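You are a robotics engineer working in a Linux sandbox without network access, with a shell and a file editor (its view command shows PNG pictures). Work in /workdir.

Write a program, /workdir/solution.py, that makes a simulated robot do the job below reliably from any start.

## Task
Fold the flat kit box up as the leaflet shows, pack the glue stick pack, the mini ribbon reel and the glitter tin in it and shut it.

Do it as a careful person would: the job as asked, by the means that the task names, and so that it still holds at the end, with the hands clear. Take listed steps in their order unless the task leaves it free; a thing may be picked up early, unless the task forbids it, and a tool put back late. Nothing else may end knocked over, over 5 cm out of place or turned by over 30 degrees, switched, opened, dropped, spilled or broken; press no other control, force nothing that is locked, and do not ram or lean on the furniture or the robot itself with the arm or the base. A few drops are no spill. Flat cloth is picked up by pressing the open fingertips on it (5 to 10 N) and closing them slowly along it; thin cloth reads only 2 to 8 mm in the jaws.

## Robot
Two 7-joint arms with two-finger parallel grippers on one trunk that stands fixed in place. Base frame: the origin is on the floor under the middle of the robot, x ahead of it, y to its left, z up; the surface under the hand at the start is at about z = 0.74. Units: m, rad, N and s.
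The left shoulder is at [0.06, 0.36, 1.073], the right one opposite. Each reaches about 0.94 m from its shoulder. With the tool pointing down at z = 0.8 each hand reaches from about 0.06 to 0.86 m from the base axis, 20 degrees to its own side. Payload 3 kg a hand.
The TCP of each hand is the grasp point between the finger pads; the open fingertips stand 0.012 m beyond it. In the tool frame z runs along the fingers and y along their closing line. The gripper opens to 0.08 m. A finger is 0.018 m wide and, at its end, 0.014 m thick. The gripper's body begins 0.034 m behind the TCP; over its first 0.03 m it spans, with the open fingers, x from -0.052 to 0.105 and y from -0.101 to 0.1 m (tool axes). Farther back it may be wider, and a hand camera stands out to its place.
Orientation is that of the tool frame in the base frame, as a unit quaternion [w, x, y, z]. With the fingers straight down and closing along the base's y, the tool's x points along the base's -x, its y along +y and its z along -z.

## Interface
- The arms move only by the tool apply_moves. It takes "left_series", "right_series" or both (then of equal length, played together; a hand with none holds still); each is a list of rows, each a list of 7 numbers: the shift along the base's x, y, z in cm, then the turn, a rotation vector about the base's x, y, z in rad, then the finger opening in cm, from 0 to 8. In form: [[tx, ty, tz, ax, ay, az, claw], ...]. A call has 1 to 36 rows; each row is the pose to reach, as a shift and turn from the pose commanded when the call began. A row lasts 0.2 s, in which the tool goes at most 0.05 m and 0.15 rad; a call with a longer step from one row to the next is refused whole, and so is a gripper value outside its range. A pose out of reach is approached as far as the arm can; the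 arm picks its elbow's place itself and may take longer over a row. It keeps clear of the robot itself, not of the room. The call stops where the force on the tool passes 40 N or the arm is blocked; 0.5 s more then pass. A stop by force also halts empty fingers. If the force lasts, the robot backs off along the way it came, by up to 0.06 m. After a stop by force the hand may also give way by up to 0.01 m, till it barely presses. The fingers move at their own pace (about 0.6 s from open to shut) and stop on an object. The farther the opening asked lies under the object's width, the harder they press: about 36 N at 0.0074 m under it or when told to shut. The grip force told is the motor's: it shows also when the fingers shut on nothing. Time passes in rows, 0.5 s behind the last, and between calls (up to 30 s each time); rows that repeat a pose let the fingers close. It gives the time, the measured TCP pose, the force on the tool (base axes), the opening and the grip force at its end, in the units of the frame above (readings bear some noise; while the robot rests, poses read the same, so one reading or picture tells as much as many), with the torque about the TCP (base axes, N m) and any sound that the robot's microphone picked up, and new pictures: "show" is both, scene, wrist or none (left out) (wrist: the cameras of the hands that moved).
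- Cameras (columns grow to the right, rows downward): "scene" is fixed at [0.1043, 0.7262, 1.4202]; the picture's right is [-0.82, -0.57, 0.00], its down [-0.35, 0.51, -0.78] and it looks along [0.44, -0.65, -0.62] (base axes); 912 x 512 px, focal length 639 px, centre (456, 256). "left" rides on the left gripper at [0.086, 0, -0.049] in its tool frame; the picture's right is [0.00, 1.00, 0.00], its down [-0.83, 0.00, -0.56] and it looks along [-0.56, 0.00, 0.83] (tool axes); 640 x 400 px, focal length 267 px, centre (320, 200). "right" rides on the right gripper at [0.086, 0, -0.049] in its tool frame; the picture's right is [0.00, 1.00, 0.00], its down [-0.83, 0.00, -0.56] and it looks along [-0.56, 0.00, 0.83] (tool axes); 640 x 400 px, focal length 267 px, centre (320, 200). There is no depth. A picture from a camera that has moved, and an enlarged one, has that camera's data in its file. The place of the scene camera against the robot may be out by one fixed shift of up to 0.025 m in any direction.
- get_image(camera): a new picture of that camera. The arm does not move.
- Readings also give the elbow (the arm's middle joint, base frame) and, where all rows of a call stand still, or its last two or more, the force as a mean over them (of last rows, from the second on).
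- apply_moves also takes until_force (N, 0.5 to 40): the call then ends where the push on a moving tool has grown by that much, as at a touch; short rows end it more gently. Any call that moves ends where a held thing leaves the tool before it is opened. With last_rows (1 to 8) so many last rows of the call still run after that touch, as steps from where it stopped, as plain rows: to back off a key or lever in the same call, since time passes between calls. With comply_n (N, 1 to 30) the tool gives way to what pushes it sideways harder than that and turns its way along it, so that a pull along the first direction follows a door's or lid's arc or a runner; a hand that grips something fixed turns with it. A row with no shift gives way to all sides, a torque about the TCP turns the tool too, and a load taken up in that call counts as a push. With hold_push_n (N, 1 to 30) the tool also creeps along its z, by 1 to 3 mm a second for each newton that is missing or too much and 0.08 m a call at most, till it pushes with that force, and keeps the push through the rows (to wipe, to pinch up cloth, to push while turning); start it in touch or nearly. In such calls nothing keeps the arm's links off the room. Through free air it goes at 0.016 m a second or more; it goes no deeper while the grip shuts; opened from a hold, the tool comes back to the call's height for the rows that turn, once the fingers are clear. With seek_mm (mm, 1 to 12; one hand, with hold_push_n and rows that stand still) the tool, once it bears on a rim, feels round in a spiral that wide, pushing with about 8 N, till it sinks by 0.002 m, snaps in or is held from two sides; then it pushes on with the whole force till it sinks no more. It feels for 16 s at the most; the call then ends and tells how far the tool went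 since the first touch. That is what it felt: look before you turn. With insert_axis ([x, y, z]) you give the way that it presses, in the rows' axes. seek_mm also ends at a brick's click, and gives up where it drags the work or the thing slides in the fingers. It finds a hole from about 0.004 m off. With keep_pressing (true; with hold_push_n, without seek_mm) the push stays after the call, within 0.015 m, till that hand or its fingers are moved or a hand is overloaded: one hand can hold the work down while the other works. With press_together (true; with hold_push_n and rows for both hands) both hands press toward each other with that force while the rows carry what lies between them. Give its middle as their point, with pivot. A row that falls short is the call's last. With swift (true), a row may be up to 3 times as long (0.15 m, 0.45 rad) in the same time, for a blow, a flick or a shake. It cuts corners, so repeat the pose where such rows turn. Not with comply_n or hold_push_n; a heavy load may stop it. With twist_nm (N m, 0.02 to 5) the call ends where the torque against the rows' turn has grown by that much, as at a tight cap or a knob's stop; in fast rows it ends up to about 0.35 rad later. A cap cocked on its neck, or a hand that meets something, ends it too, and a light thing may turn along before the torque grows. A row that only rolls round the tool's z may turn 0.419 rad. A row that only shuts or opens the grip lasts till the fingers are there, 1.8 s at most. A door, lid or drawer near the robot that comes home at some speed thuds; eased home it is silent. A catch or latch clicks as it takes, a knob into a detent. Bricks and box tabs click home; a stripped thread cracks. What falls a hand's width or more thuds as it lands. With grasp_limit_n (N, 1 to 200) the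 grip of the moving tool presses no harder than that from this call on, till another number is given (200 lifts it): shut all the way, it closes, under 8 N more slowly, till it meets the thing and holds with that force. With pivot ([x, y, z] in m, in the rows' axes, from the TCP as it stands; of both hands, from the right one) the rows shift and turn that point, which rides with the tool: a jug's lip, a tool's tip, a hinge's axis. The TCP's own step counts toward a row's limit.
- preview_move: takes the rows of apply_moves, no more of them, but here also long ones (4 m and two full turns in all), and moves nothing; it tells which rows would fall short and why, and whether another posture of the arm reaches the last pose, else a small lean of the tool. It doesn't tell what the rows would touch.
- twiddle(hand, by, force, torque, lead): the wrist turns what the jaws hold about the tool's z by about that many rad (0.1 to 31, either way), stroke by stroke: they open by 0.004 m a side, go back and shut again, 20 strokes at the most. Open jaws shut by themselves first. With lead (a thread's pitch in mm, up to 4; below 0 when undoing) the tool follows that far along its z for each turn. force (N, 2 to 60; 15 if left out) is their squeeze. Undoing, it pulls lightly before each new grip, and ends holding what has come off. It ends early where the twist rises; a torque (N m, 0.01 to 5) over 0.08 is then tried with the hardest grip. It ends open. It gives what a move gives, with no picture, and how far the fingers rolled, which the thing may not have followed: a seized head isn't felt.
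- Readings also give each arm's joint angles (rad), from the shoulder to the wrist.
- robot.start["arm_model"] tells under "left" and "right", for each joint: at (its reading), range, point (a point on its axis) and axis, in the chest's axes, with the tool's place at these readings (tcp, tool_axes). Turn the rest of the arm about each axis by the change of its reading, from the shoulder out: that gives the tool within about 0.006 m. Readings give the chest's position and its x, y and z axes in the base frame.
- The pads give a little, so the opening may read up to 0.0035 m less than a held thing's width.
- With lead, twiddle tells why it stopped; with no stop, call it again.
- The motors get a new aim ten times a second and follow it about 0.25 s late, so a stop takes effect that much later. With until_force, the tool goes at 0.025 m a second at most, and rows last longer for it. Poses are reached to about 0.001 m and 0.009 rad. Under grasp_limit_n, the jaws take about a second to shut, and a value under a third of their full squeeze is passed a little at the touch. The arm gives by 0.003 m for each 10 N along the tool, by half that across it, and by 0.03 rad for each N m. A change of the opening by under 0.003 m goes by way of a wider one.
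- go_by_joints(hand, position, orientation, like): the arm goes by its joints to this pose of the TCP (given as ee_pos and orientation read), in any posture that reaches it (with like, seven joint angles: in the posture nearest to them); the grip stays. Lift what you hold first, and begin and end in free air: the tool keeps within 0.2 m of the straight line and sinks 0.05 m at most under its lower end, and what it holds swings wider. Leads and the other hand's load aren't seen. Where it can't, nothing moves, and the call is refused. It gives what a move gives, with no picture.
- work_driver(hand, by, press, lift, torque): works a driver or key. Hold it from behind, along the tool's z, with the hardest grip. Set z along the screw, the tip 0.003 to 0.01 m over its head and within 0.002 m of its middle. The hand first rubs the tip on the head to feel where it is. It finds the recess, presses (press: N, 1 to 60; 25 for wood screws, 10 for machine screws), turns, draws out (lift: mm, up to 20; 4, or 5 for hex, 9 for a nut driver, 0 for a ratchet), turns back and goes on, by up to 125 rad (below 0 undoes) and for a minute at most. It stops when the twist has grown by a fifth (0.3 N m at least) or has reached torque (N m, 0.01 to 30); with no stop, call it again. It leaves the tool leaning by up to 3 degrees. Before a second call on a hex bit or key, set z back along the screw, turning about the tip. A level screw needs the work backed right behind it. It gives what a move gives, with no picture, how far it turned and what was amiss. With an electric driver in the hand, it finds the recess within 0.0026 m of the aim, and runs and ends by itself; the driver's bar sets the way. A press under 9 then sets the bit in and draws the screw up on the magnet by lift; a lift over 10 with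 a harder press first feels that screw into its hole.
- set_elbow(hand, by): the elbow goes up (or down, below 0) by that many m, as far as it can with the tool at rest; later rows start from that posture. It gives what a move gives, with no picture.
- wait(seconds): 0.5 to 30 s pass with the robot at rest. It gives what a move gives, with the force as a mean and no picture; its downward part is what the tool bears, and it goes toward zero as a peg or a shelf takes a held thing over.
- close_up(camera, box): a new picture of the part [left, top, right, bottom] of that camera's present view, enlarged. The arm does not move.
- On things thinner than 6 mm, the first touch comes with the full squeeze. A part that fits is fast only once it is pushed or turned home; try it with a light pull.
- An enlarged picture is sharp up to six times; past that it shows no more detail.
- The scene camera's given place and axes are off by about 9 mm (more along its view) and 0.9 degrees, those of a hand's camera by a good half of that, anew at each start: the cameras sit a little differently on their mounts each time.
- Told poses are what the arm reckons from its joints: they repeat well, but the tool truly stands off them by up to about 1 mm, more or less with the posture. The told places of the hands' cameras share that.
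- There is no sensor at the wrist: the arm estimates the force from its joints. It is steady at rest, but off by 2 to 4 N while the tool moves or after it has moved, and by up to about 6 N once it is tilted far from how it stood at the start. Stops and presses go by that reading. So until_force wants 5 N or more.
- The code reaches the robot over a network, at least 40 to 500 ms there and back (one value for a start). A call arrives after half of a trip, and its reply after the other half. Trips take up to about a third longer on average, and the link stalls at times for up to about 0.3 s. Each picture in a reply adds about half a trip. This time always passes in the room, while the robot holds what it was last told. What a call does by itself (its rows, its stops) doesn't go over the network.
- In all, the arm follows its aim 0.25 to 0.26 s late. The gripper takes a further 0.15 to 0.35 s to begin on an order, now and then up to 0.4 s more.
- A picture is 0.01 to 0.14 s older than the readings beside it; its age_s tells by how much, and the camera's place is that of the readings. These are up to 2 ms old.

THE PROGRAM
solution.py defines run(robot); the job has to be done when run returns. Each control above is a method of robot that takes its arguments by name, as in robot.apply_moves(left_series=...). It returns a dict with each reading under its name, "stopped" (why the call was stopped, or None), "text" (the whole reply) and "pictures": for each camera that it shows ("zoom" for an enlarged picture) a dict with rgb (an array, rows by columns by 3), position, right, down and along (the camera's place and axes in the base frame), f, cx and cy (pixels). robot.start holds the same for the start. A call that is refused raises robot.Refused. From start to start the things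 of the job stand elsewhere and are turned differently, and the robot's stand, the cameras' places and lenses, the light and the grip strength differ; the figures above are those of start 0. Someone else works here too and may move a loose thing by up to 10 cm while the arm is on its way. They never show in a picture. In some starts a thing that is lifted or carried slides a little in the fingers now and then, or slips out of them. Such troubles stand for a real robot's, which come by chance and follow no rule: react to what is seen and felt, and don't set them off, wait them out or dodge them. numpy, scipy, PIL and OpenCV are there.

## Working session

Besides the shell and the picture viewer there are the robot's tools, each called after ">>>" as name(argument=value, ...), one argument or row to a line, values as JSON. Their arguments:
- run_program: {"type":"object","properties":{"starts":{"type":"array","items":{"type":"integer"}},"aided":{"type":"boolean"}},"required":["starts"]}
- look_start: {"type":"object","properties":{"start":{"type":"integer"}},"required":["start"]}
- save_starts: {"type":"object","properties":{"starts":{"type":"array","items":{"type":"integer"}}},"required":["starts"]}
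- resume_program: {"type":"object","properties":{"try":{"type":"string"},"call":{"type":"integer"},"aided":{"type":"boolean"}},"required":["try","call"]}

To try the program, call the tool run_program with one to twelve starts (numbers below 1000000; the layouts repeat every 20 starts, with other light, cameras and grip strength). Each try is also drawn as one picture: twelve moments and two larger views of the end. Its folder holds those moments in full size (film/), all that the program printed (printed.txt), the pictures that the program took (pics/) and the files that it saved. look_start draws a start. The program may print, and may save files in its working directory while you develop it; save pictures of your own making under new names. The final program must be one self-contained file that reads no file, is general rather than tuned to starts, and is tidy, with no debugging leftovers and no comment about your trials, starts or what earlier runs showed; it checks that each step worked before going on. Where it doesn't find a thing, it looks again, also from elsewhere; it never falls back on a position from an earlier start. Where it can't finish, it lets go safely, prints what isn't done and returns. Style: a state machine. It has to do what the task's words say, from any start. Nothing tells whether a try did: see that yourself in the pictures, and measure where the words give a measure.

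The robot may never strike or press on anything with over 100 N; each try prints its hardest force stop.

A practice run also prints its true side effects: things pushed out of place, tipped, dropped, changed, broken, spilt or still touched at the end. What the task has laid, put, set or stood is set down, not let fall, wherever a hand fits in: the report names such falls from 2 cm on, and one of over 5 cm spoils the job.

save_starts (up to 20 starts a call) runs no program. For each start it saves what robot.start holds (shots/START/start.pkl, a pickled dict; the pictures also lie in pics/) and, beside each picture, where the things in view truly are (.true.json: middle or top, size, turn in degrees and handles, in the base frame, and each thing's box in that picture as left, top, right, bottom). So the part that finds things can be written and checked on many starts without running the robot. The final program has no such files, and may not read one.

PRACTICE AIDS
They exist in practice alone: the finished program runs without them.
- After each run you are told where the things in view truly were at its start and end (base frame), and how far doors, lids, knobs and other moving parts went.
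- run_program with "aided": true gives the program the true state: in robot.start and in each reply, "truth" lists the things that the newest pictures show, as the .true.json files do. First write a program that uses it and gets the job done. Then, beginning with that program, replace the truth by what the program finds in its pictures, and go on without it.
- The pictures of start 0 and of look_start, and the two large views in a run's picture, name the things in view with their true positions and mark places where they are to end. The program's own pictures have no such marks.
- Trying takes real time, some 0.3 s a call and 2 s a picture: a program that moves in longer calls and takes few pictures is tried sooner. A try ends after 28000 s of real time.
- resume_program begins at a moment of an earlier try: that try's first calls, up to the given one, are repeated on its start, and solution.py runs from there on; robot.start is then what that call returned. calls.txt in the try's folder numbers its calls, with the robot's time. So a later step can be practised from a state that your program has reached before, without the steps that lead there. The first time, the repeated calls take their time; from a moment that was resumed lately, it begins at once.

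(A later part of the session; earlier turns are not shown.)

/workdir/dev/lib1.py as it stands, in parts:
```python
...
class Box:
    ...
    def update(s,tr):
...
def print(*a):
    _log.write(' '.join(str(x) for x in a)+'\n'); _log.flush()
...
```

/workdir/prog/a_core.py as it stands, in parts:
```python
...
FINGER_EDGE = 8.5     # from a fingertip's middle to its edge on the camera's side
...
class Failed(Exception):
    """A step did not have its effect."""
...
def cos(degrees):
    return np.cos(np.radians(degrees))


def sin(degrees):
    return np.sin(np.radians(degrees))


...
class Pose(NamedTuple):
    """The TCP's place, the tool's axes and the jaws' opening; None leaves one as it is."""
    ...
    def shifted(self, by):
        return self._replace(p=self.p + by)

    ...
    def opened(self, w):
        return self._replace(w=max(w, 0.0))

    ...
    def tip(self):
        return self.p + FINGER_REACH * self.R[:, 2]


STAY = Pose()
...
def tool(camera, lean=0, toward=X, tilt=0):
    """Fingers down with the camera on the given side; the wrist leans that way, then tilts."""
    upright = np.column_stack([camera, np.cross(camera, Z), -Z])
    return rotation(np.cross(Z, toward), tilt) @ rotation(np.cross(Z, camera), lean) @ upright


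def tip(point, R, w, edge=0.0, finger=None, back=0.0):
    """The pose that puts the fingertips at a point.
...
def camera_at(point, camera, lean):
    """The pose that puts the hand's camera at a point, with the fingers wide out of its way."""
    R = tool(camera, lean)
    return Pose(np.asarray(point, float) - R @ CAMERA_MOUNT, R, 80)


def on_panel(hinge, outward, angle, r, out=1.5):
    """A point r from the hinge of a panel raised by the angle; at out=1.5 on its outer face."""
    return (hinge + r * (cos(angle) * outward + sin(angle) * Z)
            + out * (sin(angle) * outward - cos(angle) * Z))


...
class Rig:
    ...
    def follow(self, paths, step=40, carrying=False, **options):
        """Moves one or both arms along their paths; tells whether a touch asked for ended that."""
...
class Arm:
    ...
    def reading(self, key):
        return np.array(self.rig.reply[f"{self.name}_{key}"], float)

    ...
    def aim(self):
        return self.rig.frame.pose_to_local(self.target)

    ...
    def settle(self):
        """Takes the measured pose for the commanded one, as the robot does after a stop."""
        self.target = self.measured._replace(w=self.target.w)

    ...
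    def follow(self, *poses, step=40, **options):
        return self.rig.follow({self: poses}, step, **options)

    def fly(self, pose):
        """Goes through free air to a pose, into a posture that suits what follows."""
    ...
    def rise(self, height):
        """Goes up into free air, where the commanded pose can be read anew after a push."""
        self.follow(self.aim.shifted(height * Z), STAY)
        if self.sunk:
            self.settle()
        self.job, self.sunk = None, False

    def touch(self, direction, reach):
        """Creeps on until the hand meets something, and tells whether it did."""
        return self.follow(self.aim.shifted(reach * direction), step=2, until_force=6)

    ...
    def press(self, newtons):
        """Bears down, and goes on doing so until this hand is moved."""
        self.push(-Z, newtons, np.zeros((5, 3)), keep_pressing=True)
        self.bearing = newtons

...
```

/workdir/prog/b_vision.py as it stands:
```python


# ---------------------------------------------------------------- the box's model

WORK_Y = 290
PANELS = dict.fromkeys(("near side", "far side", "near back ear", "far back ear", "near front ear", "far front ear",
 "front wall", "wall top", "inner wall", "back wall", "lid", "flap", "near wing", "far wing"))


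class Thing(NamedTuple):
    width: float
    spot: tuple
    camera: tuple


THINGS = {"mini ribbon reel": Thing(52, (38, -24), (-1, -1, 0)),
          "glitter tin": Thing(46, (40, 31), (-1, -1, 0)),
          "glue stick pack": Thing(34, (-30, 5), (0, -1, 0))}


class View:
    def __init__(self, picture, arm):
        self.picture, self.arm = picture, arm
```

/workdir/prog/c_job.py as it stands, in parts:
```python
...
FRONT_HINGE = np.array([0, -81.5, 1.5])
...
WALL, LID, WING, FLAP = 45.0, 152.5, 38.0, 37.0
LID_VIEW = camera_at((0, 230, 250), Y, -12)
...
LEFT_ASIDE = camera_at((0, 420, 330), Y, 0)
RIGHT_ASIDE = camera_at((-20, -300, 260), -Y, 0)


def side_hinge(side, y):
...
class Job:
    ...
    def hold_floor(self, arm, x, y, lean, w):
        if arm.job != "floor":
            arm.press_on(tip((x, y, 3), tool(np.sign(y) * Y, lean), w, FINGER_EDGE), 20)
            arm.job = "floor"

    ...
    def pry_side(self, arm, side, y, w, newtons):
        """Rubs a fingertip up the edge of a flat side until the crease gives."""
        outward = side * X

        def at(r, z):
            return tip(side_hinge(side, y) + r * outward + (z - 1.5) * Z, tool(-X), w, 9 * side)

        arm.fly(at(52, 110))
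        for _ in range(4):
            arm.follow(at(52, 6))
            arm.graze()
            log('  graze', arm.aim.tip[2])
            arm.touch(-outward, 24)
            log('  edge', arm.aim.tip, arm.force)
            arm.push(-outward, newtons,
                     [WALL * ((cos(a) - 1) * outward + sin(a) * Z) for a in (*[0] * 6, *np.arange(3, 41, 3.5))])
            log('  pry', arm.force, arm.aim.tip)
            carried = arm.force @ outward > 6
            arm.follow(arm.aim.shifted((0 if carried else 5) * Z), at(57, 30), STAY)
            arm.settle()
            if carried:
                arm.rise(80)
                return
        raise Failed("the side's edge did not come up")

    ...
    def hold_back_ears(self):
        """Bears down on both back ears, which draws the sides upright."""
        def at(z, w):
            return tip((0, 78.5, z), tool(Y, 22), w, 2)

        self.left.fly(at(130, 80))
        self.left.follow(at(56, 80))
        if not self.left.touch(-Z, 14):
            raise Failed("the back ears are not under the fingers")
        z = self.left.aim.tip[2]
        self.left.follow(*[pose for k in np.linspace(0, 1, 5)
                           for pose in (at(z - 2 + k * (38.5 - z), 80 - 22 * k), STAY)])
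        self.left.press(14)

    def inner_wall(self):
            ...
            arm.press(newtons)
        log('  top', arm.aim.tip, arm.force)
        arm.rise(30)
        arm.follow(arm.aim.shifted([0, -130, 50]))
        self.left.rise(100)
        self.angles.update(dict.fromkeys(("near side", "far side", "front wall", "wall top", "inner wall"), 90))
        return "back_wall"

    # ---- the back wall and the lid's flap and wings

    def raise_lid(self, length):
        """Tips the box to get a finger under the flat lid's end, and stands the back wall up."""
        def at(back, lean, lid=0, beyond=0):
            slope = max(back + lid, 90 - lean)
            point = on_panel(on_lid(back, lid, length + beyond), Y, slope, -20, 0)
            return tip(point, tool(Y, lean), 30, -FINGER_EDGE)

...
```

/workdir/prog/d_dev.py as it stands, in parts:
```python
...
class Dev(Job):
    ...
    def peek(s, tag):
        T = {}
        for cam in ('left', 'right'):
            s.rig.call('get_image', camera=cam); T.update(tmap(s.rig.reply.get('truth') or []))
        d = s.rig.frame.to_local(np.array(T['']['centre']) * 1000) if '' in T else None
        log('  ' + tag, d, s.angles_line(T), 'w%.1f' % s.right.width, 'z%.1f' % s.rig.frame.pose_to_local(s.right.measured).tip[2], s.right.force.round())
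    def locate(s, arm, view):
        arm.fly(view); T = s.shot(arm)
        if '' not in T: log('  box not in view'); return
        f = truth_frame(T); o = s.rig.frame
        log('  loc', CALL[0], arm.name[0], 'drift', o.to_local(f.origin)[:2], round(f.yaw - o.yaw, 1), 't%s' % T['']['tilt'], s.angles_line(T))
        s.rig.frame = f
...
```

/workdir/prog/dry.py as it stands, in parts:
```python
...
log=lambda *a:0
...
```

View /workdir/runs/079_start1/pics/260_zoom.png

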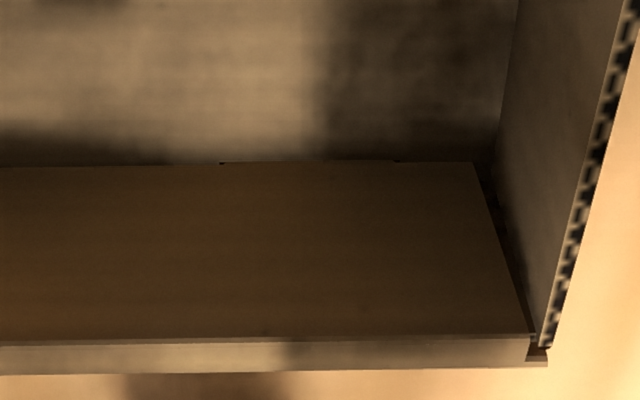

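```bash
cd /workdir && cat > prog/x1.py <<'E'

def inner_wall(self):
    arm = self.right
    arm.fly(RIGHT_ASIDE)
    self.locate(self.left, LID_VIEW)
    self.hold_floor(self.left, 0, 36, 4, 80)

    def by_hinge(front, top, clear=0):
        hinge = on_panel(on_panel(FRONT_HINGE, -Y, front, WALL, 0), -Y, front + top, 7, 0)
        return tip(on_panel(hinge, -Y, front + top + 22, 6, 1.5 + clear), tool(-Y, 22), 30, -FINGER_EDGE)

    def heel(y, z):
        return tip((0, y, z), tool(-Y, 22), 30, FINGER_EDGE)

    arm.fly(by_hinge(40, 5, 25).shifted(80 * Z))
    arm.follow(by_hinge(40, 5, 25))
    arm.follow(*[by_hinge(a, 5) for a in (50, 60, 70, 80, 90)], step=6)
    arm.follow(*[by_hinge(92, a) for a in (20, 35, 50)], step=2)
    self.peek('q1')
    arm.follow(heel(-79, 47.5), heel(-73, 44), heel(-71, 41), STAY, step=2)
    self.peek('q2')
    arm.follow(heel(-80, 62), heel(-100, 85), heel(-135, 130), step=8)
    self.left.rise(100)
    arm.fly(RIGHT_ASIDE)
    self.locate(self.left, LID_VIEW)
    self.hold_back_ears()
    self.left.press(24)

    def behind(r, z):
        return tip((0, -81.5 - r, z), tool(-X, 0, -Y, 20), 50, 0, Y, 12)

    def over(angle, r):
        return behind(-r * sin(angle), 46.5 + r * cos(angle))

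    def around(angle, r, tilt, w=None, lean=0):
        y, z = -75 + r * cos(angle) + 1.5 * sin(angle), 49 - r * sin(angle) + 1.5 * cos(angle)
        w = w or (y + 83.3) / cos(tilt)
        return tip((0, -83.3 + w * cos(tilt), z), tool(-X, lean, -Y, tilt), w, 0, Y)

    arm.fly(behind(70, 130))
    arm.follow(behind(72, 70))
    arm.follow(behind(40, 72), behind(10, 76), behind(-15, 76), over(55, 44), over(70, 46), step=4)
    self.peek('p2')
    arm.follow(around(-5, 36, 20), around(20, 35, 20), around(40, 34, 15), around(55, 34, 10), step=4)
    self.peek('p4')
    arm.follow(around(62, 38, 5, None, -4), around(70, 39, 2, None, -8), around(80, 39, 0, None, -8),
               around(90, 39, 0, 9, -8).opened(0), STAY, STAY, STAY, step=4)
    self.peek('pinch')
    self.left.rise(100)
    arm.follow(Pose(w=9), STAY, STAY)
    self.peek('loose')
    for newtons in (16, 29):
        arm.press(newtons)
        self.peek('palm')
    arm.follow(around(90, 39, 0, 9, -8), STAY)
    arm.follow(Pose(w=40), STAY)
    arm.rise(70)
    self.peek('free')
    on_top = tip((0, -76, 51), tool(-X), 0)
    arm.follow(on_top.shifted(25 * Z), STAY, STAY, on_top.shifted(6 * Z))
    arm.touch(-Z, 15)
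    arm.press(29)
    self.peek('top')
    arm.rise(30)
    arm.follow(arm.aim.shifted([0, -130, 50]))
    return "back_wall"
Dev.inner_wall = inner_wall
E
X=x1.py prog/mk 'runs/073_*/s_inner_wall_*.pkl' back_wall
```

```text
runs/073_start1 159 309.0
runs/073_start14 156 303.0
runs/073_start3 149 279.0
runs/073_start8 168 344.0
```

>>> resume_program(
  try="073_start14",
  call=156,
  aided=true,
)

```text
start 14: the program ran to its end; ended at 382 s after 43 calls; force stops 1, the hardest at 41 N; side effects: kit box front is still touched; kit box inner is still touched; kit box right back ear is still touched; kit box left back ear is still touched; picture: runs/080_start14/film.png
truly, at the start (base frame, m): flat kit box middle [0.627, 0.156, 0.741], turned 0.0 degrees; glue stick pack middle [0.674, -0.179, 0.752], turned 70.0 degrees; flat kit box inside top [0.627, 0.158, 0.743], turned 0.0 degrees; mini ribbon reel middle [0.529, -0.135, 0.753], turned 81.0 degrees; glitter tin middle [0.616, -0.125, 0.753], turned 56.0 degrees; flat kit box back wall middle [0.626, 0.26, 0.741], turned to -0.0 degrees (shut 90.0, open 0.0); flat kit box right back ear middle [0.735, 0.26, 0.741], turned to 0.0 degrees (shut 90.0, open 0.0); flat kit box right side middle [0.736, 0.157, 0.741], turned to 0.0 degrees (shut 90.0, open 0.0); flat kit box lid middle [0.625, 0.359, 0.741], turned to 0.0 degrees (shut 90.0, open 0.0); flat kit box left back ear middle [0.517, 0.259, 0.741], turned to 0.0 degrees (shut 90.0, open 0.0); flat kit box right lid wing middle [0.725, 0.363, 0.741], turned to 0.0 degrees (shut 90.0, open 0.0); flat kit box left side middle [0.517, 0.155, 0.741], turned to 0.0 degrees (shut 90.0, open 0.0); flat kit box front wall middle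 [0.627, 0.052, 0.741], turned to -0.0 degrees (shut 90.0, open 0.0); flat kit box right front ear middle [0.736, 0.05, 0.741], turned to -0.0 degrees (shut 90.0, open 0.0); order tray middle [0.605, -0.148, 0.746], turned 66.0 degrees; flat kit box left lid wing middle [0.526, 0.362, 0.741], turned to 0.0 degrees (shut 90.0, open 0.0)
truly, at the end (base frame, m): flat kit box middle [0.506, 0.292, 0.741], turned 2.0 degrees; glue stick pack middle [0.674, -0.179, 0.752], turned 70.0 degrees; flat kit box inside top [0.506, 0.293, 0.743], turned 2.0 degrees; mini ribbon reel middle [0.529, -0.135, 0.753], turned 81.0 degrees; glitter tin middle [0.616, -0.125, 0.753], turned 56.0 degrees; flat kit box inner wall middle [0.508, 0.245, 0.791], turned to 56.0 degrees (shut 90.0, open 0.0); flat kit box wall top middle [0.509, 0.221, 0.789], turned to 22.6 degrees (shut 90.0, open 0.0); flat kit box back wall middle [0.501, 0.396, 0.741], turned to 0.2 degrees (shut 90.0, open 0.0); flat kit box front wall middle [0.509, 0.214, 0.764], turned to 101.0 degrees (shut 90.0, open 0.0); flat kit box right back ear middle [0.571, 0.379, 0.77], turned to 75.5 degrees (shut 90.0, open 0.0); flat kit box left back ear middle [0.433, 0.374, 0.769], turned to 74.2 degrees (shut 90.0, open 0.0); flat kit box left front ear middle [0.429, 0.235, 0.767], turned to 152.0 degrees (shut 90.0, open 0.0); flat kit box right front ear middle [0.586, 0.241, 0.767], turned to 149.6 degrees (shut 90.0, open 0.0); flat kit box left side middle [0.413, 0.288, 0.763], turned to 75.0 degrees (shut 90.0, open 0.0); flat kit box lid middle [0.497, 0.495, 0.742], turned to -0.2 degrees (shut 90.0, open 0.0); flat kit box right side middle [0.598, 0.295, 0.763], turned to 74.4 degrees (shut 90.0, open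 0.0)
truly, parts that move: flat kit box back wall turns from 90 (shut) to 0 (open) degrees: -0 at the start, -0 to 0.4 on the way, 0.2 at the end; flat kit box right back ear turns from 90 (shut) to 0 (open) degrees: 0 at the start, 0 to 90.4 on the way, 75.5 at the end; flat kit box right side turns from 90 (shut) to 0 (open) degrees: 0 at the start, 0 to 74.8 on the way, 74.4 at the end; flat kit box lid turns from 90 (shut) to 0 (open) degrees: 0 at the start, -0.2 to 0 on the way, -0.2 at the end; flat kit box left back ear turns from 90 (shut) to 0 (open) degrees: 0 at the start, 0 to 89.7 on the way, 74.2 at the end; flat kit box right lid wing turns from 90 (shut) to 0 (open) degrees: 0 at the start, 0 to 0 on the way, 0 at the end; flat kit box left side turns from 90 (shut) to 0 (open) degrees: 0 at the start, 0 to 77.4 on the way, 75 at the end; flat kit box front wall turns from 90 (shut) to 0 (open) degrees: -0 at the start, -0 to 111.2 on the way, 101 at the end
```

```bash
cd /workdir && dev/L 1
```

```text
=== /workdir/runs/080_start14/

inner_wall 156 t=303 | loc 160 l drift [-0.1 2.1] -0.1 t0 lf=94 F=42 T=3 I=22 | q1 [1. -0.6 1. ] L=69 R=72 lf=130 rf=135 F=100 T=8 I=26 w30.0 z54.7 [0. -4. 6.] | q2 [1.1 0.4 1. ] L=61 R=61 lf=155 rf=155 F=111 T=16 I=32 w30.0 z49.6 [-2. -9. 10.] | loc 181 l drift [1. -0.] 0.2 t0 lf=94 F=60 T=4 I=23 | p2 [1. -1.6 1. ] L=77 R=75 lf=150 rf=139 lb=84 rb=85 F=100 T=18 I=46 w49.4 z52.2 [1. -5. 5.] | stop 196 stopped in row 12 (right hand): the force on the tool passed its limit at 41 N (the readin
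FAILED 198 Failed('a move was cut short (stopped in row 12 (right hand): the force on the tool passed its limit at 41 N (the readings are from after the stop))') w 53.3 40.599999999999994
END L=75 R=74 lf=152 rf=150 lb=74 rb=76 F=101 T=23 I=56
```

```bash
cd /workdir && cat runs/080_start14/calls.txt | tail -22 | tr '\n' ';'; ls runs/080_start14/pics/*.png | tr '\n' ' '; cd runs/080_start14/pics; python3 -c "
import cv2,glob,numpy as np
f=sorted(glob.glob('*_left.png'))[-2:]+sorted(glob.glob('*_right.png'))[-2:]
print(f); im=[cv2.imread(x) for x in f]; cv2.imwrite('/tmp/a.png',np.vstack([np.hstack(im[:2]),np.hstack(im[2:])]))"
```

```text
178 340.9 s go_by_joints;179 342.5 s apply_moves;180 346.7 s go_by_joints;181 346.8 s get_image;182 351.5 s go_by_joints;183 352.5 s apply_moves;184 354.3 s apply_moves;185 356.9 s apply_moves;186 358.2 s apply_moves;187 359.8 s apply_moves;188 361.0 s apply_moves;189 362.6 s apply_moves;190 365.0 s go_by_joints;191 366.2 s apply_moves;192 367.3 s apply_moves;193 374.5 s apply_moves;194 374.6 s get_image;195 374.8 s get_image;196 378.3 s apply_moves;197 379.7 s apply_moves;198 381.3 s apply_moves;199 381.4 s get_image;runs/080_start14/pics/197_left.png runs/080_start14/pics/209_left.png runs/080_start14/pics/210_right.png runs/080_start14/pics/212_left.png runs/080_start14/pics/213_right.png runs/080_start14/pics/220_left.png runs/080_start14/pics/234_left.png runs/080_start14/pics/235_right.png runs/080_start14/pics/240_scene.png ['220_left.png', '234_left.png', '213_right.png', '235_right.png']
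```

View /tmp/a.png

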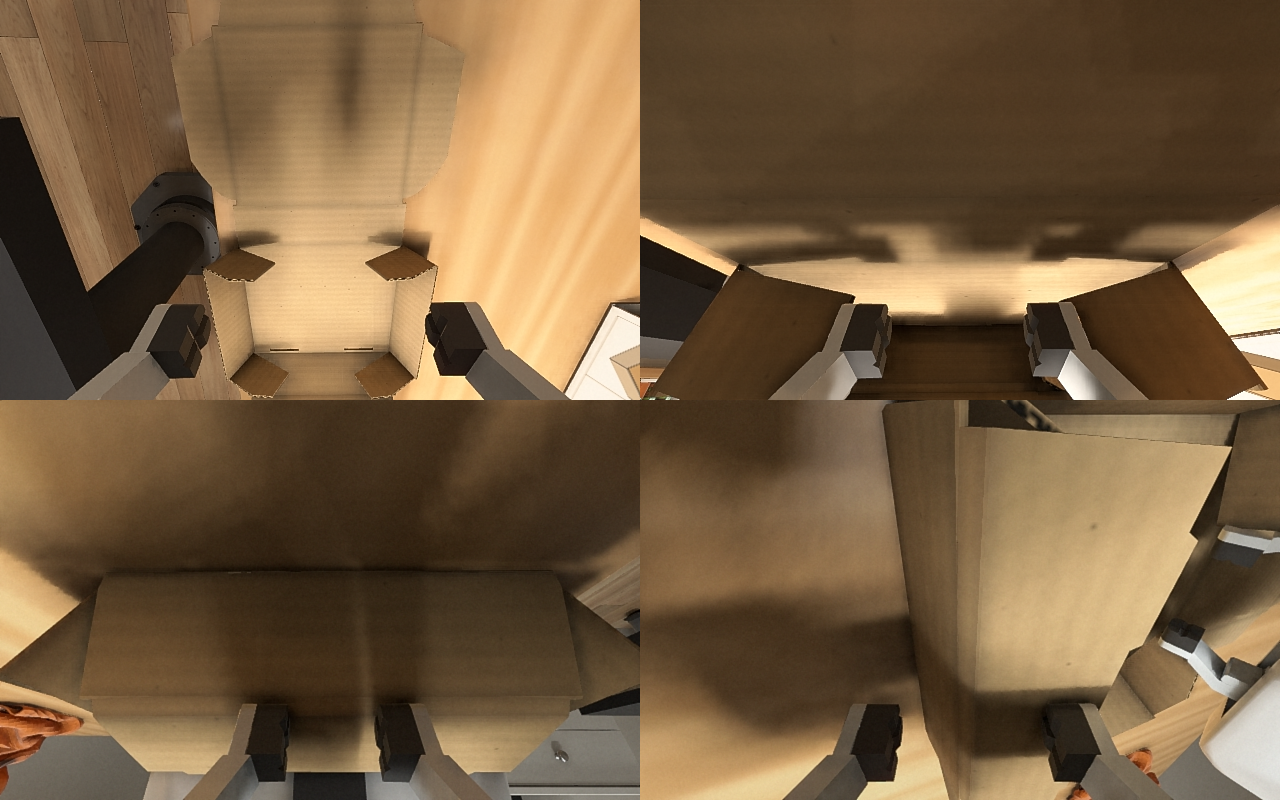

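```bash
cd /workdir && python3 - <<'E'
p='prog/x1.py'; s=open(p).read()
i=s.index("    self.hold_floor(self.left, 0, 36, 4, 80)"); j=s.index("    def around(")
s=s[:i]+'''    self.hold_back_ears()
    self.left.press(28)

    def finger(point, back):
        return tip(point, tool(-X, 0, -Y, 20), 45, 0, Y, back)

    def by_hinge(front, top, clear=0):
        hinge = on_panel(on_panel(FRONT_HINGE, -Y, front, WALL, 0), -Y, front + top, 7, 0)
        return finger(on_panel(hinge, -Y, front + top + 22, 7, 1.5 + clear), 12)

'''+s[j:]
i=s.index("    arm.fly(behind(70, 130))"); j=s.index("    self.peek('p4')")
s=s[:i]+'''    arm.fly(by_hinge(40, 5, 25).shifted(80 * Z))
    arm.follow(by_hinge(40, 5, 25))
    arm.follow(*[by_hinge(a, 5) for a in (50, 60, 70, 80, 90)], step=6)
    arm.follow(*[by_hinge(92, a) for a in (20, 35, 50)], step=2)
    self.peek('q1')
    arm.follow(*[finger((0, y, z), 0) for y, z in ((-77, 48), (-72, 44), (-70, 41))], STAY, step=2)
    self.peek('q2')
    arm.follow(around(25, 35, 20), step=4)
    self.peek('p3')
    arm.follow(around(40, 34, 15), around(55, 34, 10), step=4)
'''+s[j:]
open(p,'w').write(s)
E
X=x1.py prog/mk 'runs/073_*/s_inner_wall_*.pkl' back_wall
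```

```text
runs/073_start1 159 309.0
runs/073_start14 156 303.0
runs/073_start3 149 279.0
runs/073_start8 168 344.0
```

>>> resume_program(
  try="073_start14",
  call=156,
  aided=true,
)

```text
start 14: the program ran to its end; ended at 349 s after 32 calls; force stops 1, the hardest at 45 N; side effects: kit box roll is still touched; kit box inner is still touched; kit box right back ear is still touched; kit box left side is still touched; kit box left back ear is still touched; picture: runs/081_start14/film.png
truly, at the start (base frame, m): flat kit box middle [0.627, 0.156, 0.741], turned 0.0 degrees; glue stick pack middle [0.674, -0.179, 0.752], turned 70.0 degrees; flat kit box inside top [0.627, 0.158, 0.743], turned 0.0 degrees; mini ribbon reel middle [0.529, -0.135, 0.753], turned 81.0 degrees; glitter tin middle [0.616, -0.125, 0.753], turned 56.0 degrees; flat kit box back wall middle [0.626, 0.26, 0.741], turned to -0.0 degrees (shut 90.0, open 0.0); flat kit box right back ear middle [0.735, 0.26, 0.741], turned to 0.0 degrees (shut 90.0, open 0.0); flat kit box right side middle [0.736, 0.157, 0.741], turned to 0.0 degrees (shut 90.0, open 0.0); flat kit box lid middle [0.625, 0.359, 0.741], turned to 0.0 degrees (shut 90.0, open 0.0); flat kit box left back ear middle [0.517, 0.259, 0.741], turned to 0.0 degrees (shut 90.0, open 0.0); flat kit box right lid wing middle [0.725, 0.363, 0.741], turned to 0.0 degrees (shut 90.0, open 0.0); flat kit box left side middle [0.517, 0.155, 0.741], turned to 0.0 degrees (shut 90.0, open 0.0); flat kit box front wall middle [0.627, 0.052, 0.741], turned to -0.0 degrees (shut 90.0, open 0.0); flat kit box right front ear middle [0.736, 0.05, 0.741], turned to -0.0 degrees (shut 90.0, open 0.0);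 order tray middle [0.605, -0.148, 0.746], turned 66.0 degrees; flat kit box left lid wing middle [0.526, 0.362, 0.741], turned to 0.0 degrees (shut 90.0, open 0.0)
truly, at the end (base frame, m): flat kit box middle [0.503, 0.338, 0.741], turned 4.0 degrees; glue stick pack middle [0.674, -0.179, 0.752], turned 70.0 degrees; flat kit box inside top [0.503, 0.339, 0.743], turned 4.0 degrees; mini ribbon reel middle [0.529, -0.135, 0.753], turned 81.0 degrees; glitter tin middle [0.616, -0.125, 0.753], turned 56.0 degrees; flat kit box wall top middle [0.509, 0.253, 0.788], turned to 66.6 degrees (shut 90.0, open 0.0); flat kit box front wall middle [0.509, 0.253, 0.764], turned to 81.3 degrees (shut 90.0, open 0.0); flat kit box inner wall middle [0.507, 0.277, 0.793], turned to 22.8 degrees (shut 90.0, open 0.0); flat kit box back wall middle [0.496, 0.442, 0.741], turned to 0.2 degrees (shut 90.0, open 0.0); flat kit box right back ear middle [0.563, 0.405, 0.763], turned to 126.1 degrees (shut 90.0, open 0.0); flat kit box left front ear middle [0.448, 0.256, 0.767], turned to 91.2 degrees (shut 90.0, open 0.0); flat kit box left back ear middle [0.428, 0.393, 0.766], turned to 132.8 degrees (shut 90.0, open 0.0); flat kit box right front ear middle [0.565, 0.264, 0.763], turned to 90.5 degrees (shut 90.0, open 0.0); flat kit box right side middle [0.588, 0.344, 0.764], turned to 92.1 degrees (shut 90.0, open 0.0); flat kit box left side middle [0.414, 0.331, 0.764], turned to 83.3 degrees (shut 90.0, open 0.0); flat kit box lid middle [0.489, 0.54, 0.742], turned to -0.1 degrees (shut 90.0, open 0.0)
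truly, parts that move: flat kit box back wall turns from 90 (shut) to 0 (open) degrees: -0 at the start, -0 to 1 on the way, 0.2 at the end; flat kit box right back ear turns from 90 (shut) to 0 (open) degrees: 0 at the start, 0 to 126.1 on the way, 126.1 at the end; flat kit box right side turns from 90 (shut) to 0 (open) degrees: 0 at the start, 0 to 92.1 on the way, 92.1 at the end; flat kit box lid turns from 90 (shut) to 0 (open) degrees: 0 at the start, -0.3 to 0 on the way, -0.1 at the end; flat kit box left back ear turns from 90 (shut) to 0 (open) degrees: 0 at the start, 0 to 132.8 on the way, 132.8 at the end; flat kit box right lid wing turns from 90 (shut) to 0 (open) degrees: 0 at the start, 0 to 0 on the way, 0 at the end; flat kit box left side turns from 90 (shut) to 0 (open) degrees: 0 at the start, 0 to 92.1 on the way, 83.3 at the end; flat kit box front wall turns from 90 (shut) to 0 (open) degrees: -0 at the start, -0 to 90.8 on the way, 81.3 at the end
```

```bash
cd /workdir && dev/L 1
```

```text
=== /workdir/runs/081_start14/

inner_wall 156 t=303 | loc 160 l drift [-0.1 2.1] -0.1 t0 lf=94 F=42 T=3 I=22 | q1 [2.1 0.4 1. ] L=92 R=92 lf=94 F=91 T=28 I=35 w42.7 z44.7 [1. -12. 3.] | q2 [2.2 3.4 1. ] L=92 R=92 lf=94 rb=95 F=91 T=62 I=23 w42.0 z41.6 [-0. -18. 13.] | p3 [1.5 38.4 1. ] L=90 R=92 lf=94 lb=130 rb=125 F=91 T=63 I=23 w44.2 z41.0 [3. -4. 18.] | p4 [2.5 38.4 1. ] L=87 R=92 lb=130 rb=125 F=83 T=82 I=18 w31.4 z44.9 [1. -0. 35.] | stop 185 stopped in row 3 (right hand): the force on the tool passed its limit at 45 N (the reading
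FAILED 187 Failed('a move was cut short (stopped in row 3 (right hand): the force on the tool passed its limit at 45 N (the readings are from after the stop))') w 56.9 29.0
END L=83 R=92 lb=133 rb=126 F=81 T=67 I=23
```

```bash
cd /workdir && python3 - <<'E'
p='prog/x1.py'; s=open(p).read()
s=s.replace('''    def finger(point, back):
        return tip(point, tool(-X, 0, -Y, 20), 45, 0, Y, back)
''','''    def finger(point, back=12, tilt=20):
        return tip(point, tool(-X, 0, -Y, tilt), 45, 0, Y, back)

    def over(angle, r):
        return finger((0, -81.5 + r * sin(angle), 46.5 + r * cos(angle)))
''')
i=s.index("    self.peek('q1')"); j=s.index("    arm.follow(around(40, 34, 15)")
s=s[:i]+'''    self.peek('q1')
    arm.follow(finger((0, -69, 51), tilt=8), finger((0, -68, 47), tilt=0), finger((0, -67.5, 41), tilt=0), STAY, step=2)
    self.peek('q2')
    arm.follow(finger((0, -68, 49), tilt=0), over(42, 15), over(55, 30), over(62, 44), step=4)
    self.peek('q3')
    arm.follow(over(72, 46), around(-5, 36, 20), around(20, 35, 20), step=4)
    self.peek('p3')
'''+s[j:]
open(p,'w').write(s)
E
X=x1.py prog/mk 'runs/073_*/s_inner_wall_*.pkl' back_wall
```

```text
runs/073_start1 159 309.0
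runs/073_start14 156 303.0
runs/073_start3 149 279.0
runs/073_start8 168 344.0
```

>>> resume_program(
  try="073_start14",
  call=156,
  aided=true,
)

```text
start 14: the program ran to its end; ended at 383 s after 62 calls; force stops 0; side effects: kit box front is still touched; kit box inner is still touched; picture: runs/082_start14/film.png
truly, at the start (base frame, m): flat kit box middle [0.627, 0.156, 0.741], turned 0.0 degrees; glue stick pack middle [0.674, -0.179, 0.752], turned 70.0 degrees; flat kit box inside top [0.627, 0.158, 0.743], turned 0.0 degrees; mini ribbon reel middle [0.529, -0.135, 0.753], turned 81.0 degrees; glitter tin middle [0.616, -0.125, 0.753], turned 56.0 degrees; flat kit box back wall middle [0.626, 0.26, 0.741], turned to -0.0 degrees (shut 90.0, open 0.0); flat kit box right back ear middle [0.735, 0.26, 0.741], turned to 0.0 degrees (shut 90.0, open 0.0); flat kit box right side middle [0.736, 0.157, 0.741], turned to 0.0 degrees (shut 90.0, open 0.0); flat kit box lid middle [0.625, 0.359, 0.741], turned to 0.0 degrees (shut 90.0, open 0.0); flat kit box left back ear middle [0.517, 0.259, 0.741], turned to 0.0 degrees (shut 90.0, open 0.0); flat kit box right lid wing middle [0.725, 0.363, 0.741], turned to 0.0 degrees (shut 90.0, open 0.0); flat kit box left side middle [0.517, 0.155, 0.741], turned to 0.0 degrees (shut 90.0, open 0.0); flat kit box front wall middle [0.627, 0.052, 0.741], turned to -0.0 degrees (shut 90.0, open 0.0); flat kit box right front ear middle [0.736, 0.05, 0.741], turned to -0.0 degrees (shut 90.0, open 0.0); order tray middle [0.605, -0.148, 0.746], turned 66.0 degrees; flat kit box left lid wing middle [0.526, 0.362, 0.741], turned to 0.0 degrees (shut 90.0, open 0.0)
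truly, at the end (base frame, m): flat kit box middle [0.505, 0.168, 0.813], turned 2.0 degrees; glue stick pack middle [0.674, -0.179, 0.752], turned 70.0 degrees; flat kit box inside top [0.505, 0.17, 0.814], turned 2.0 degrees; mini ribbon reel middle [0.529, -0.135, 0.753], turned 81.0 degrees; glitter tin middle [0.616, -0.125, 0.753], turned 56.0 degrees; flat kit box front wall middle [0.508, 0.087, 0.835], turned to 90.5 degrees (shut 90.0, open 0.0); flat kit box inner wall middle [0.508, 0.093, 0.838], turned to 119.3 degrees (shut 90.0, open 0.0); flat kit box wall top middle [0.508, 0.09, 0.859], turned to 60.1 degrees (shut 90.0, open 0.0); flat kit box left front ear middle [0.449, 0.088, 0.836], turned to 90.0 degrees (shut 90.0, open 0.0); flat kit box right front ear middle [0.567, 0.093, 0.836], turned to 90.0 degrees (shut 90.0, open 0.0); flat kit box lid middle [0.497, 0.371, 0.809], turned to -0.7 degrees (shut 90.0, open 0.0); flat kit box left side middle [0.418, 0.165, 0.835], turned to 87.8 degrees (shut 90.0, open 0.0); flat kit box right side middle [0.592, 0.172, 0.836], turned to 87.8 degrees (shut 90.0, open 0.0); flat kit box right lid wing middle [0.596, 0.378, 0.809], turned to 0.0 degrees (shut 90.0, open 0.0); flat kit box left lid wing middle [0.398, 0.37, 0.808], turned to 0.0 degrees (shut 90.0, open 0.0); flat kit box back wall middle [0.501, 0.273, 0.812], turned to -1.7 degrees (shut 90.0, open 0.0)
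truly, parts that move: flat kit box back wall turns from 90 (shut) to 0 (open) degrees: -0 at the start, -2.9 to 0.9 on the way, -1.7 at the end; flat kit box right back ear turns from 90 (shut) to 0 (open) degrees: 0 at the start, 0 to 92.5 on the way, 90.4 at the end; flat kit box right side turns from 90 (shut) to 0 (open) degrees: 0 at the start, 0 to 92 on the way, 87.8 at the end; flat kit box lid turns from 90 (shut) to 0 (open) degrees: 0 at the start, -2.4 to 0 on the way, -0.7 at the end; flat kit box left back ear turns from 90 (shut) to 0 (open) degrees: 0 at the start, 0 to 91.9 on the way, 88.9 at the end; flat kit box right lid wing turns from 90 (shut) to 0 (open) degrees: 0 at the start, 0 to 0 on the way, 0 at the end; flat kit box left side turns from 90 (shut) to 0 (open) degrees: 0 at the start, 0 to 92 on the way, 87.8 at the end; flat kit box front wall turns from 90 (shut) to 0 (open) degrees: -0 at the start, -0 to 90.8 on the way, 90.5 at the end
```

```bash
cd /workdir && dev/L 1
```

```text
=== /workdir/runs/082_start14/

inner_wall 156 t=303 | loc 160 l drift [-0.1 2.1] -0.1 t0 lf=94 F=42 T=3 I=22 | q1 [1.1 0.4 1. ] L=92 R=92 lf=94 F=91 T=29 I=36 w42.7 z44.9 [2. -12. 4.] | q2 [1.1 0.4 1. ] L=92 R=92 lf=94 F=91 T=63 I=29 w43.2 z50.2 [-2. -7. 16.] | q3 [1.1 0.4 1. ] L=92 R=92 lf=94 F=90 T=40 I=27 w44.9 z56.4 [3. -1. -0.] | p3 [1.1 0.4 1. ] L=92 R=92 lf=94 F=88 T=65 I=44 w45.1 z32.0 [4. 1. 1.] | stop 185 stopped in row 4 (right hand): the held thing left the tool; the commanded pose is now the | p4 [1.1 0.4 1. ] L=92 R=92 lf=94 F=90 T=67 I=78 w29.8 z20.4 [2. 3. 4.] | pinch [2.1 1.4 1. ] L=92 R=92 F=90 T=68 I=112 w9.1 z11.4 [2. 3. 6.] | loose [2.1 0.4 2. ] L=88 R=88 F=90 T=63 I=117 w13.0 z11.6 [1. -1. -0.] | palm [5. -1.7 2. ] L=88 R=88 F=90 T=64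 I=110 w14.6 z6.8 [-4. -6. 16.] | stop 200 stopped in row 3 (right hand): the held thing left the tool; the commanded pose is now the | palm [6.1 2.2 1. ] L=88 R=88 F=90 T=70 I=108 w10.8 z5.8 [-6. -11. 30.] | free [-0.6 -18.5 39. ] L=86 R=86 F=85 T=43 I=84 B=-1 w41.0 z64.3 [1. -1. 0.] | top [0.2 2.4 5. ] L=88 R=88 F=91 T=60 I=120 w9.1 z9.6 [1. -0. 2.]
END L=88 R=88 F=90 T=60 I=119 B=-2 Lid=-1
```

```bash
cd /workdir && cp prog/x1.py prog/x2.py && python3 - <<'E'
p='prog/x2.py'; s=open(p).read()
i=s.index("    self.left.rise(100)\n    arm.follow(Pose(w=9)")
s=s[:i]+'''    def tr(tag, w, n=4):
        out = []
        arm.follow(Pose(w=w))
        out.append((round(arm.width, 1), round(float(arm.reading('grip_force')))))
        for _ in range(n):
            arm.follow(STAY); out.append((round(arm.width, 1), round(float(arm.reading('grip_force')))))
        self.peek(f'{tag}{w} {out}')
    tr('a', 9)
    tr('b', 14, 2)
    tr('c', 9.5, 2)
    tr('d', 14, 1)
    tr('e', 8.5, 2)
    tr('f', 9.5, 3)
    tr('g', 9, 3)
    self.left.rise(100)
    self.peek('leftoff')
    for newtons in (10, 16, 29):
        arm.press(newtons)
        self.peek('palm')
    return "back_wall"
Dev.inner_wall = inner_wall
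'''
open(p,'w').write(s)
E
X=x2.py prog/mk 'runs/073_*/s_inner_wall_*.pkl' back_wall >/dev/null
```

```text
(no output)
```

>>> resume_program(
  try="073_start14",
  call=156,
  aided=true,
)

```text
start 14: the program ran to its end; ended at 396 s after 91 calls; force stops 0; side effects: kit box front is still touched; kit box inner is still touched; kit box roll is still touched; picture: runs/083_start14/film.png
truly, at the start (base frame, m): flat kit box middle [0.627, 0.156, 0.741], turned 0.0 degrees; glue stick pack middle [0.674, -0.179, 0.752], turned 70.0 degrees; flat kit box inside top [0.627, 0.158, 0.743], turned 0.0 degrees; mini ribbon reel middle [0.529, -0.135, 0.753], turned 81.0 degrees; glitter tin middle [0.616, -0.125, 0.753], turned 56.0 degrees; flat kit box back wall middle [0.626, 0.26, 0.741], turned to -0.0 degrees (shut 90.0, open 0.0); flat kit box right back ear middle [0.735, 0.26, 0.741], turned to 0.0 degrees (shut 90.0, open 0.0); flat kit box right side middle [0.736, 0.157, 0.741], turned to 0.0 degrees (shut 90.0, open 0.0); flat kit box lid middle [0.625, 0.359, 0.741], turned to 0.0 degrees (shut 90.0, open 0.0); flat kit box left back ear middle [0.517, 0.259, 0.741], turned to 0.0 degrees (shut 90.0, open 0.0); flat kit box right lid wing middle [0.725, 0.363, 0.741], turned to 0.0 degrees (shut 90.0, open 0.0); flat kit box left side middle [0.517, 0.155, 0.741], turned to 0.0 degrees (shut 90.0, open 0.0); flat kit box front wall middle [0.627, 0.052, 0.741], turned to -0.0 degrees (shut 90.0, open 0.0); flat kit box right front ear middle [0.736, 0.05, 0.741], turned to -0.0 degrees (shut 90.0, open 0.0); order tray middle [0.605, -0.148, 0.746], turned 66.0 degrees; flat kit box left lid wing middle [0.526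, 0.362, 0.741], turned to 0.0 degrees (shut 90.0, open 0.0)
truly, at the end (base frame, m): flat kit box middle [0.507, 0.3, 0.742], turned 2.0 degrees; glue stick pack middle [0.674, -0.179, 0.752], turned 70.0 degrees; flat kit box inside top [0.507, 0.302, 0.743], turned 2.0 degrees; mini ribbon reel middle [0.529, -0.135, 0.753], turned 81.0 degrees; glitter tin middle [0.616, -0.125, 0.753], turned 56.0 degrees; flat kit box front wall middle [0.509, 0.218, 0.764], turned to 89.5 degrees (shut 90.0, open 0.0); flat kit box inner wall middle [0.509, 0.225, 0.765], turned to 97.7 degrees (shut 90.0, open 0.0); flat kit box wall top middle [0.509, 0.221, 0.787], turned to 81.7 degrees (shut 90.0, open 0.0); flat kit box left front ear middle [0.451, 0.22, 0.765], turned to 89.6 degrees (shut 90.0, open 0.0); flat kit box right front ear middle [0.568, 0.223, 0.765], turned to 89.6 degrees (shut 90.0, open 0.0); flat kit box left side middle [0.42, 0.297, 0.764], turned to 88.8 degrees (shut 90.0, open 0.0); flat kit box right side middle [0.594, 0.303, 0.764], turned to 88.8 degrees (shut 90.0, open 0.0); flat kit box left back ear middle [0.443, 0.376, 0.765], turned to 89.4 degrees (shut 90.0, open 0.0); flat kit box right back ear middle [0.566, 0.38, 0.765], turned to 90.3 degrees (shut 90.0, open 0.0); flat kit box back wall middle [0.504, 0.404, 0.742], turned to -0.3 degrees (shut 90.0, open 0.0); flat kit box lid middle [0.501, 0.503, 0.742], turned to -0.0 degrees (shut 90.0, open 0.0)
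truly, parts that move: flat kit box back wall turns from 90 (shut) to 0 (open) degrees: -0 at the start, -1 to 1 on the way, -0.3 at the end; flat kit box right back ear turns from 90 (shut) to 0 (open) degrees: 0 at the start, 0 to 92.8 on the way, 90.3 at the end; flat kit box right side turns from 90 (shut) to 0 (open) degrees: 0 at the start, 0 to 92 on the way, 88.8 at the end; flat kit box lid turns from 90 (shut) to 0 (open) degrees: 0 at the start, -0.4 to 0.1 on the way, -0 at the end; flat kit box left back ear turns from 90 (shut) to 0 (open) degrees: 0 at the start, 0 to 90.4 on the way, 89.4 at the end; flat kit box right lid wing turns from 90 (shut) to 0 (open) degrees: 0 at the start, 0 to 0 on the way, 0 at the end; flat kit box left side turns from 90 (shut) to 0 (open) degrees: 0 at the start, 0 to 92 on the way, 88.8 at the end; flat kit box front wall turns from 90 (shut) to 0 (open) degrees: -0 at the start, -0 to 90.7 on the way, 89.5 at the end
```

```bash
cd /workdir && dev/L 1 | sed 's/.*| p4/p4/'
```

```text
=== /workdir/runs/083_start14/

p4 [1.1 0.4 1. ] L=92 R=92 F=89 T=68 I=77 w22.3 z21.6 [-3. -9. 11.] | pinch [2.1 1.4 1. ] L=92 R=92 F=90 T=69 I=111 w9.1 z11.1 [4. 6. 4.] | a9 [(9.1, 22), (9.1, 22), (9.8, 2), (9.8, 3), (9.8, 2)] [2.1 0.4 2. ] L=92 R=92 F=90 T=62 I=116 w9.8 z10.9 [2. 1. -0.] | b14 [(14.2, 1), (14.2, 1), (14.2, 2)] [2.1 0.4 1. ] L=92 R=92 F=90 T=61 I=114 w14.2 z11.0 [2. 2. -2.] | c9.5 [(10.3, 2), (10.3, 2), (10.3, 2)] [2.1 0.4 2. ] L=92 R=92 F=90 T=62 I=116 w10.3 z11.2 [-0. -2. -1.] | d14 [(14.9, 1), (14.9, 2)] [2.1 0.4 1. ] L=92 R=92 F=90 T=61 I=113 w14.9 z11.7 [3. 1. -2.] | e8.5 [(9.1, 4), (9.1, 4), (9.1, 4)] [2.1 0.4 1. ] L=92 R=92 F=90 T=62 I=118 w9.1 z11.0 [-0. -0. 0.] | f9.5 [(10.8, 1), (10.8, 1), (10.8, 1), (10.8, 2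)] [2.1 0.4 1. ] L=92 R=92 F=90 T=60 I=117 w10.8 z11.3 [3. 1. 1.] | g9 [(10.8, 0), (10.8, 1), (10.8, 1), (10.8, 1)] [2.1 0.4 1. ] L=92 R=92 F=90 T=60 I=117 w10.8 z11.3 [3. 1. 1.] | leftoff [2.1 0.4 2. ] L=88 R=88 F=90 T=60 I=119 w9.1 z10.5 [2. -1. 0.] | palm [3.1 1.3 2. ] L=88 R=88 F=90 T=61 I=118 w9.1 z7.1 [1. -3. 9.] | stop 237 stopped in row 2 (right hand): the held thing left the tool; the commanded pose is now the | palm [5.1 2.3 2. ] L=88 R=88 F=90 T=67 I=112 w9.6 z6.4 [-3. -3. 16.] | stop 243 stopped in row 5 (right hand): the held thing left the tool; the commanded pose is now the | 243 heard: click, click | palm [6.2 3.2 2. ] L=89 R=89 F=90 T=82 I=99 B=-1 w9.6 z4.8 [2. 2. 7.]
END L=89 R=89 F=90 T=82 I=98
```

```bash
cd /workdir && python3 - <<'E'
p='prog/c_job.py'; s=open(p).read()
s=s.replace("        self.left.press(14)\n","        self.left.press(28)\n")
i=s.index("    def inner_wall(self):"); j=s.index("    # ---- the back wall and the lid")
s=s[:i]+'''    def inner_wall(self):
        """Rolls the front wall over the ears and pinches its inner half down."""
        arm = self.right
        arm.fly(RIGHT_ASIDE)
        self.locate(self.left, LID_VIEW)
        self.hold_back_ears()

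        def finger(point, tilt=20):
            return tip(point, tool(-X, 0, -Y, tilt), 45, 0, Y, 12)

        def by_crease(front, top, clear=0):
            crease = on_panel(on_panel(FRONT_HINGE, -Y, front, WALL, 0), -Y, front + top, 7, 0)
            return finger(on_panel(crease, -Y, front + top + 22, 7, 1.5 + clear))

        def over(angle, r):
            return finger((0, -81.5 + r * sin(angle), 46.5 + r * cos(angle)))

        def around(angle, r, tilt, lean=0):
            y, z = -75 + r * cos(angle) + 1.5 * sin(angle), 49 - r * sin(angle) + 1.5 * cos(angle)
            return tip((0, y, z), tool(-X, lean, -Y, tilt), (y + 83.3) / cos(tilt), 0, Y)

        # The narrow wall top is bent first, from close by: else the weaker crease takes the whole bend.
        arm.fly(by_crease(40, 5, 25).shifted(80 * Z))
        arm.follow(by_crease(40, 5, 25))
        arm.follow(*[by_crease(a, 5) for a in range(50, 91, 10)], step=6)
        arm.follow(*[by_crease(92, a) for a in (20, 35, 50)], finger((0, -69, 51), 8), finger((0, -68, 47), 0),
                   finger((0, -67.5, 41), 0), STAY, step=2)
        arm.follow(finger((0, -68, 49), 0), over(42, 15), over(55, 30), over(62, 44), over(72, 46),
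                   around(-5, 36, 20), around(20, 35, 20), around(40, 34, 15), around(55, 34, 10),
                   around(62, 38, 5, -4), around(70, 39, 2, -8), around(80, 39, 0, -8), DEEP_PINCH, step=4)
        arm.follow(STAY, STAY, STAY, STAY)
        if not 7 < arm.width < 14:
            raise Failed("the inner wall did not come down")
        return "lock_tabs"

    def lock_tabs(self):
        """Holds the inner wall lightly, so that its tabs stand over their slots, and bears on it with the palm."""
        arm, clicks = self.right, self.rig.clicks
        for w in (8.7, 9.3, 8.3, 9.0, 8.7):
            arm.follow(DEEP_PINCH.opened(14), STAY, STAY)
            arm.follow(Pose(w=w), STAY, STAY)
            arm.press(16)
            arm.press(29)
            log('  palm', arm.aim.tip, arm.force, arm.width)
            arm.follow(arm.aim.shifted(12 * Z), STAY, step=4)
            arm.settle()
            if self.rig.clicks > clicks:
                break
            arm.follow(DEEP_PINCH, STAY, STAY, STAY)
        arm.follow(Pose(w=36), STAY)
        arm.rise(65)
        if self.rig.clicks == clicks:
            raise Failed("the tabs did not click into their slots")
        on_top = tip((0, -76, 51), tool(-X), 0)
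        arm.follow(on_top.shifted(25 * Z), STAY, STAY, on_top.shifted(6 * Z))
        arm.touch(-Z, 15)
        arm.press(29)
        log('  top', arm.aim.tip, arm.force)
        arm.rise(30)
        arm.follow(arm.aim.shifted([0, -130, 50]))
        self.left.rise(100)
        self.angles.update(dict.fromkeys(("near side", "far side", "front wall", "wall top", "inner wall"), 90))
        return "back_wall"

'''+s[j:]
s=s.replace('''RIGHT_ASIDE = camera_at((-20, -300, 260), -Y, 0)
''','''RIGHT_ASIDE = camera_at((-20, -300, 260), -Y, 0)
DEEP_PINCH = tip((0, -78.8, 10), tool(-X, -8), 0)
''')
s=s.replace("""            log('  edge', arm.aim.tip, arm.force)
""","").replace("""            log('  graze', arm.aim.tip[2])
""","")
open(p,'w').write(s)
E
prog/mk && python3 prog/dry.py back_wall 1 2>&1 | tail -3
```

```text
                                                        ~~~~~~~~~~~~~^^
  File "<string>", line 747, in lock_tabs
Failed: the tabs did not click into their slots
```

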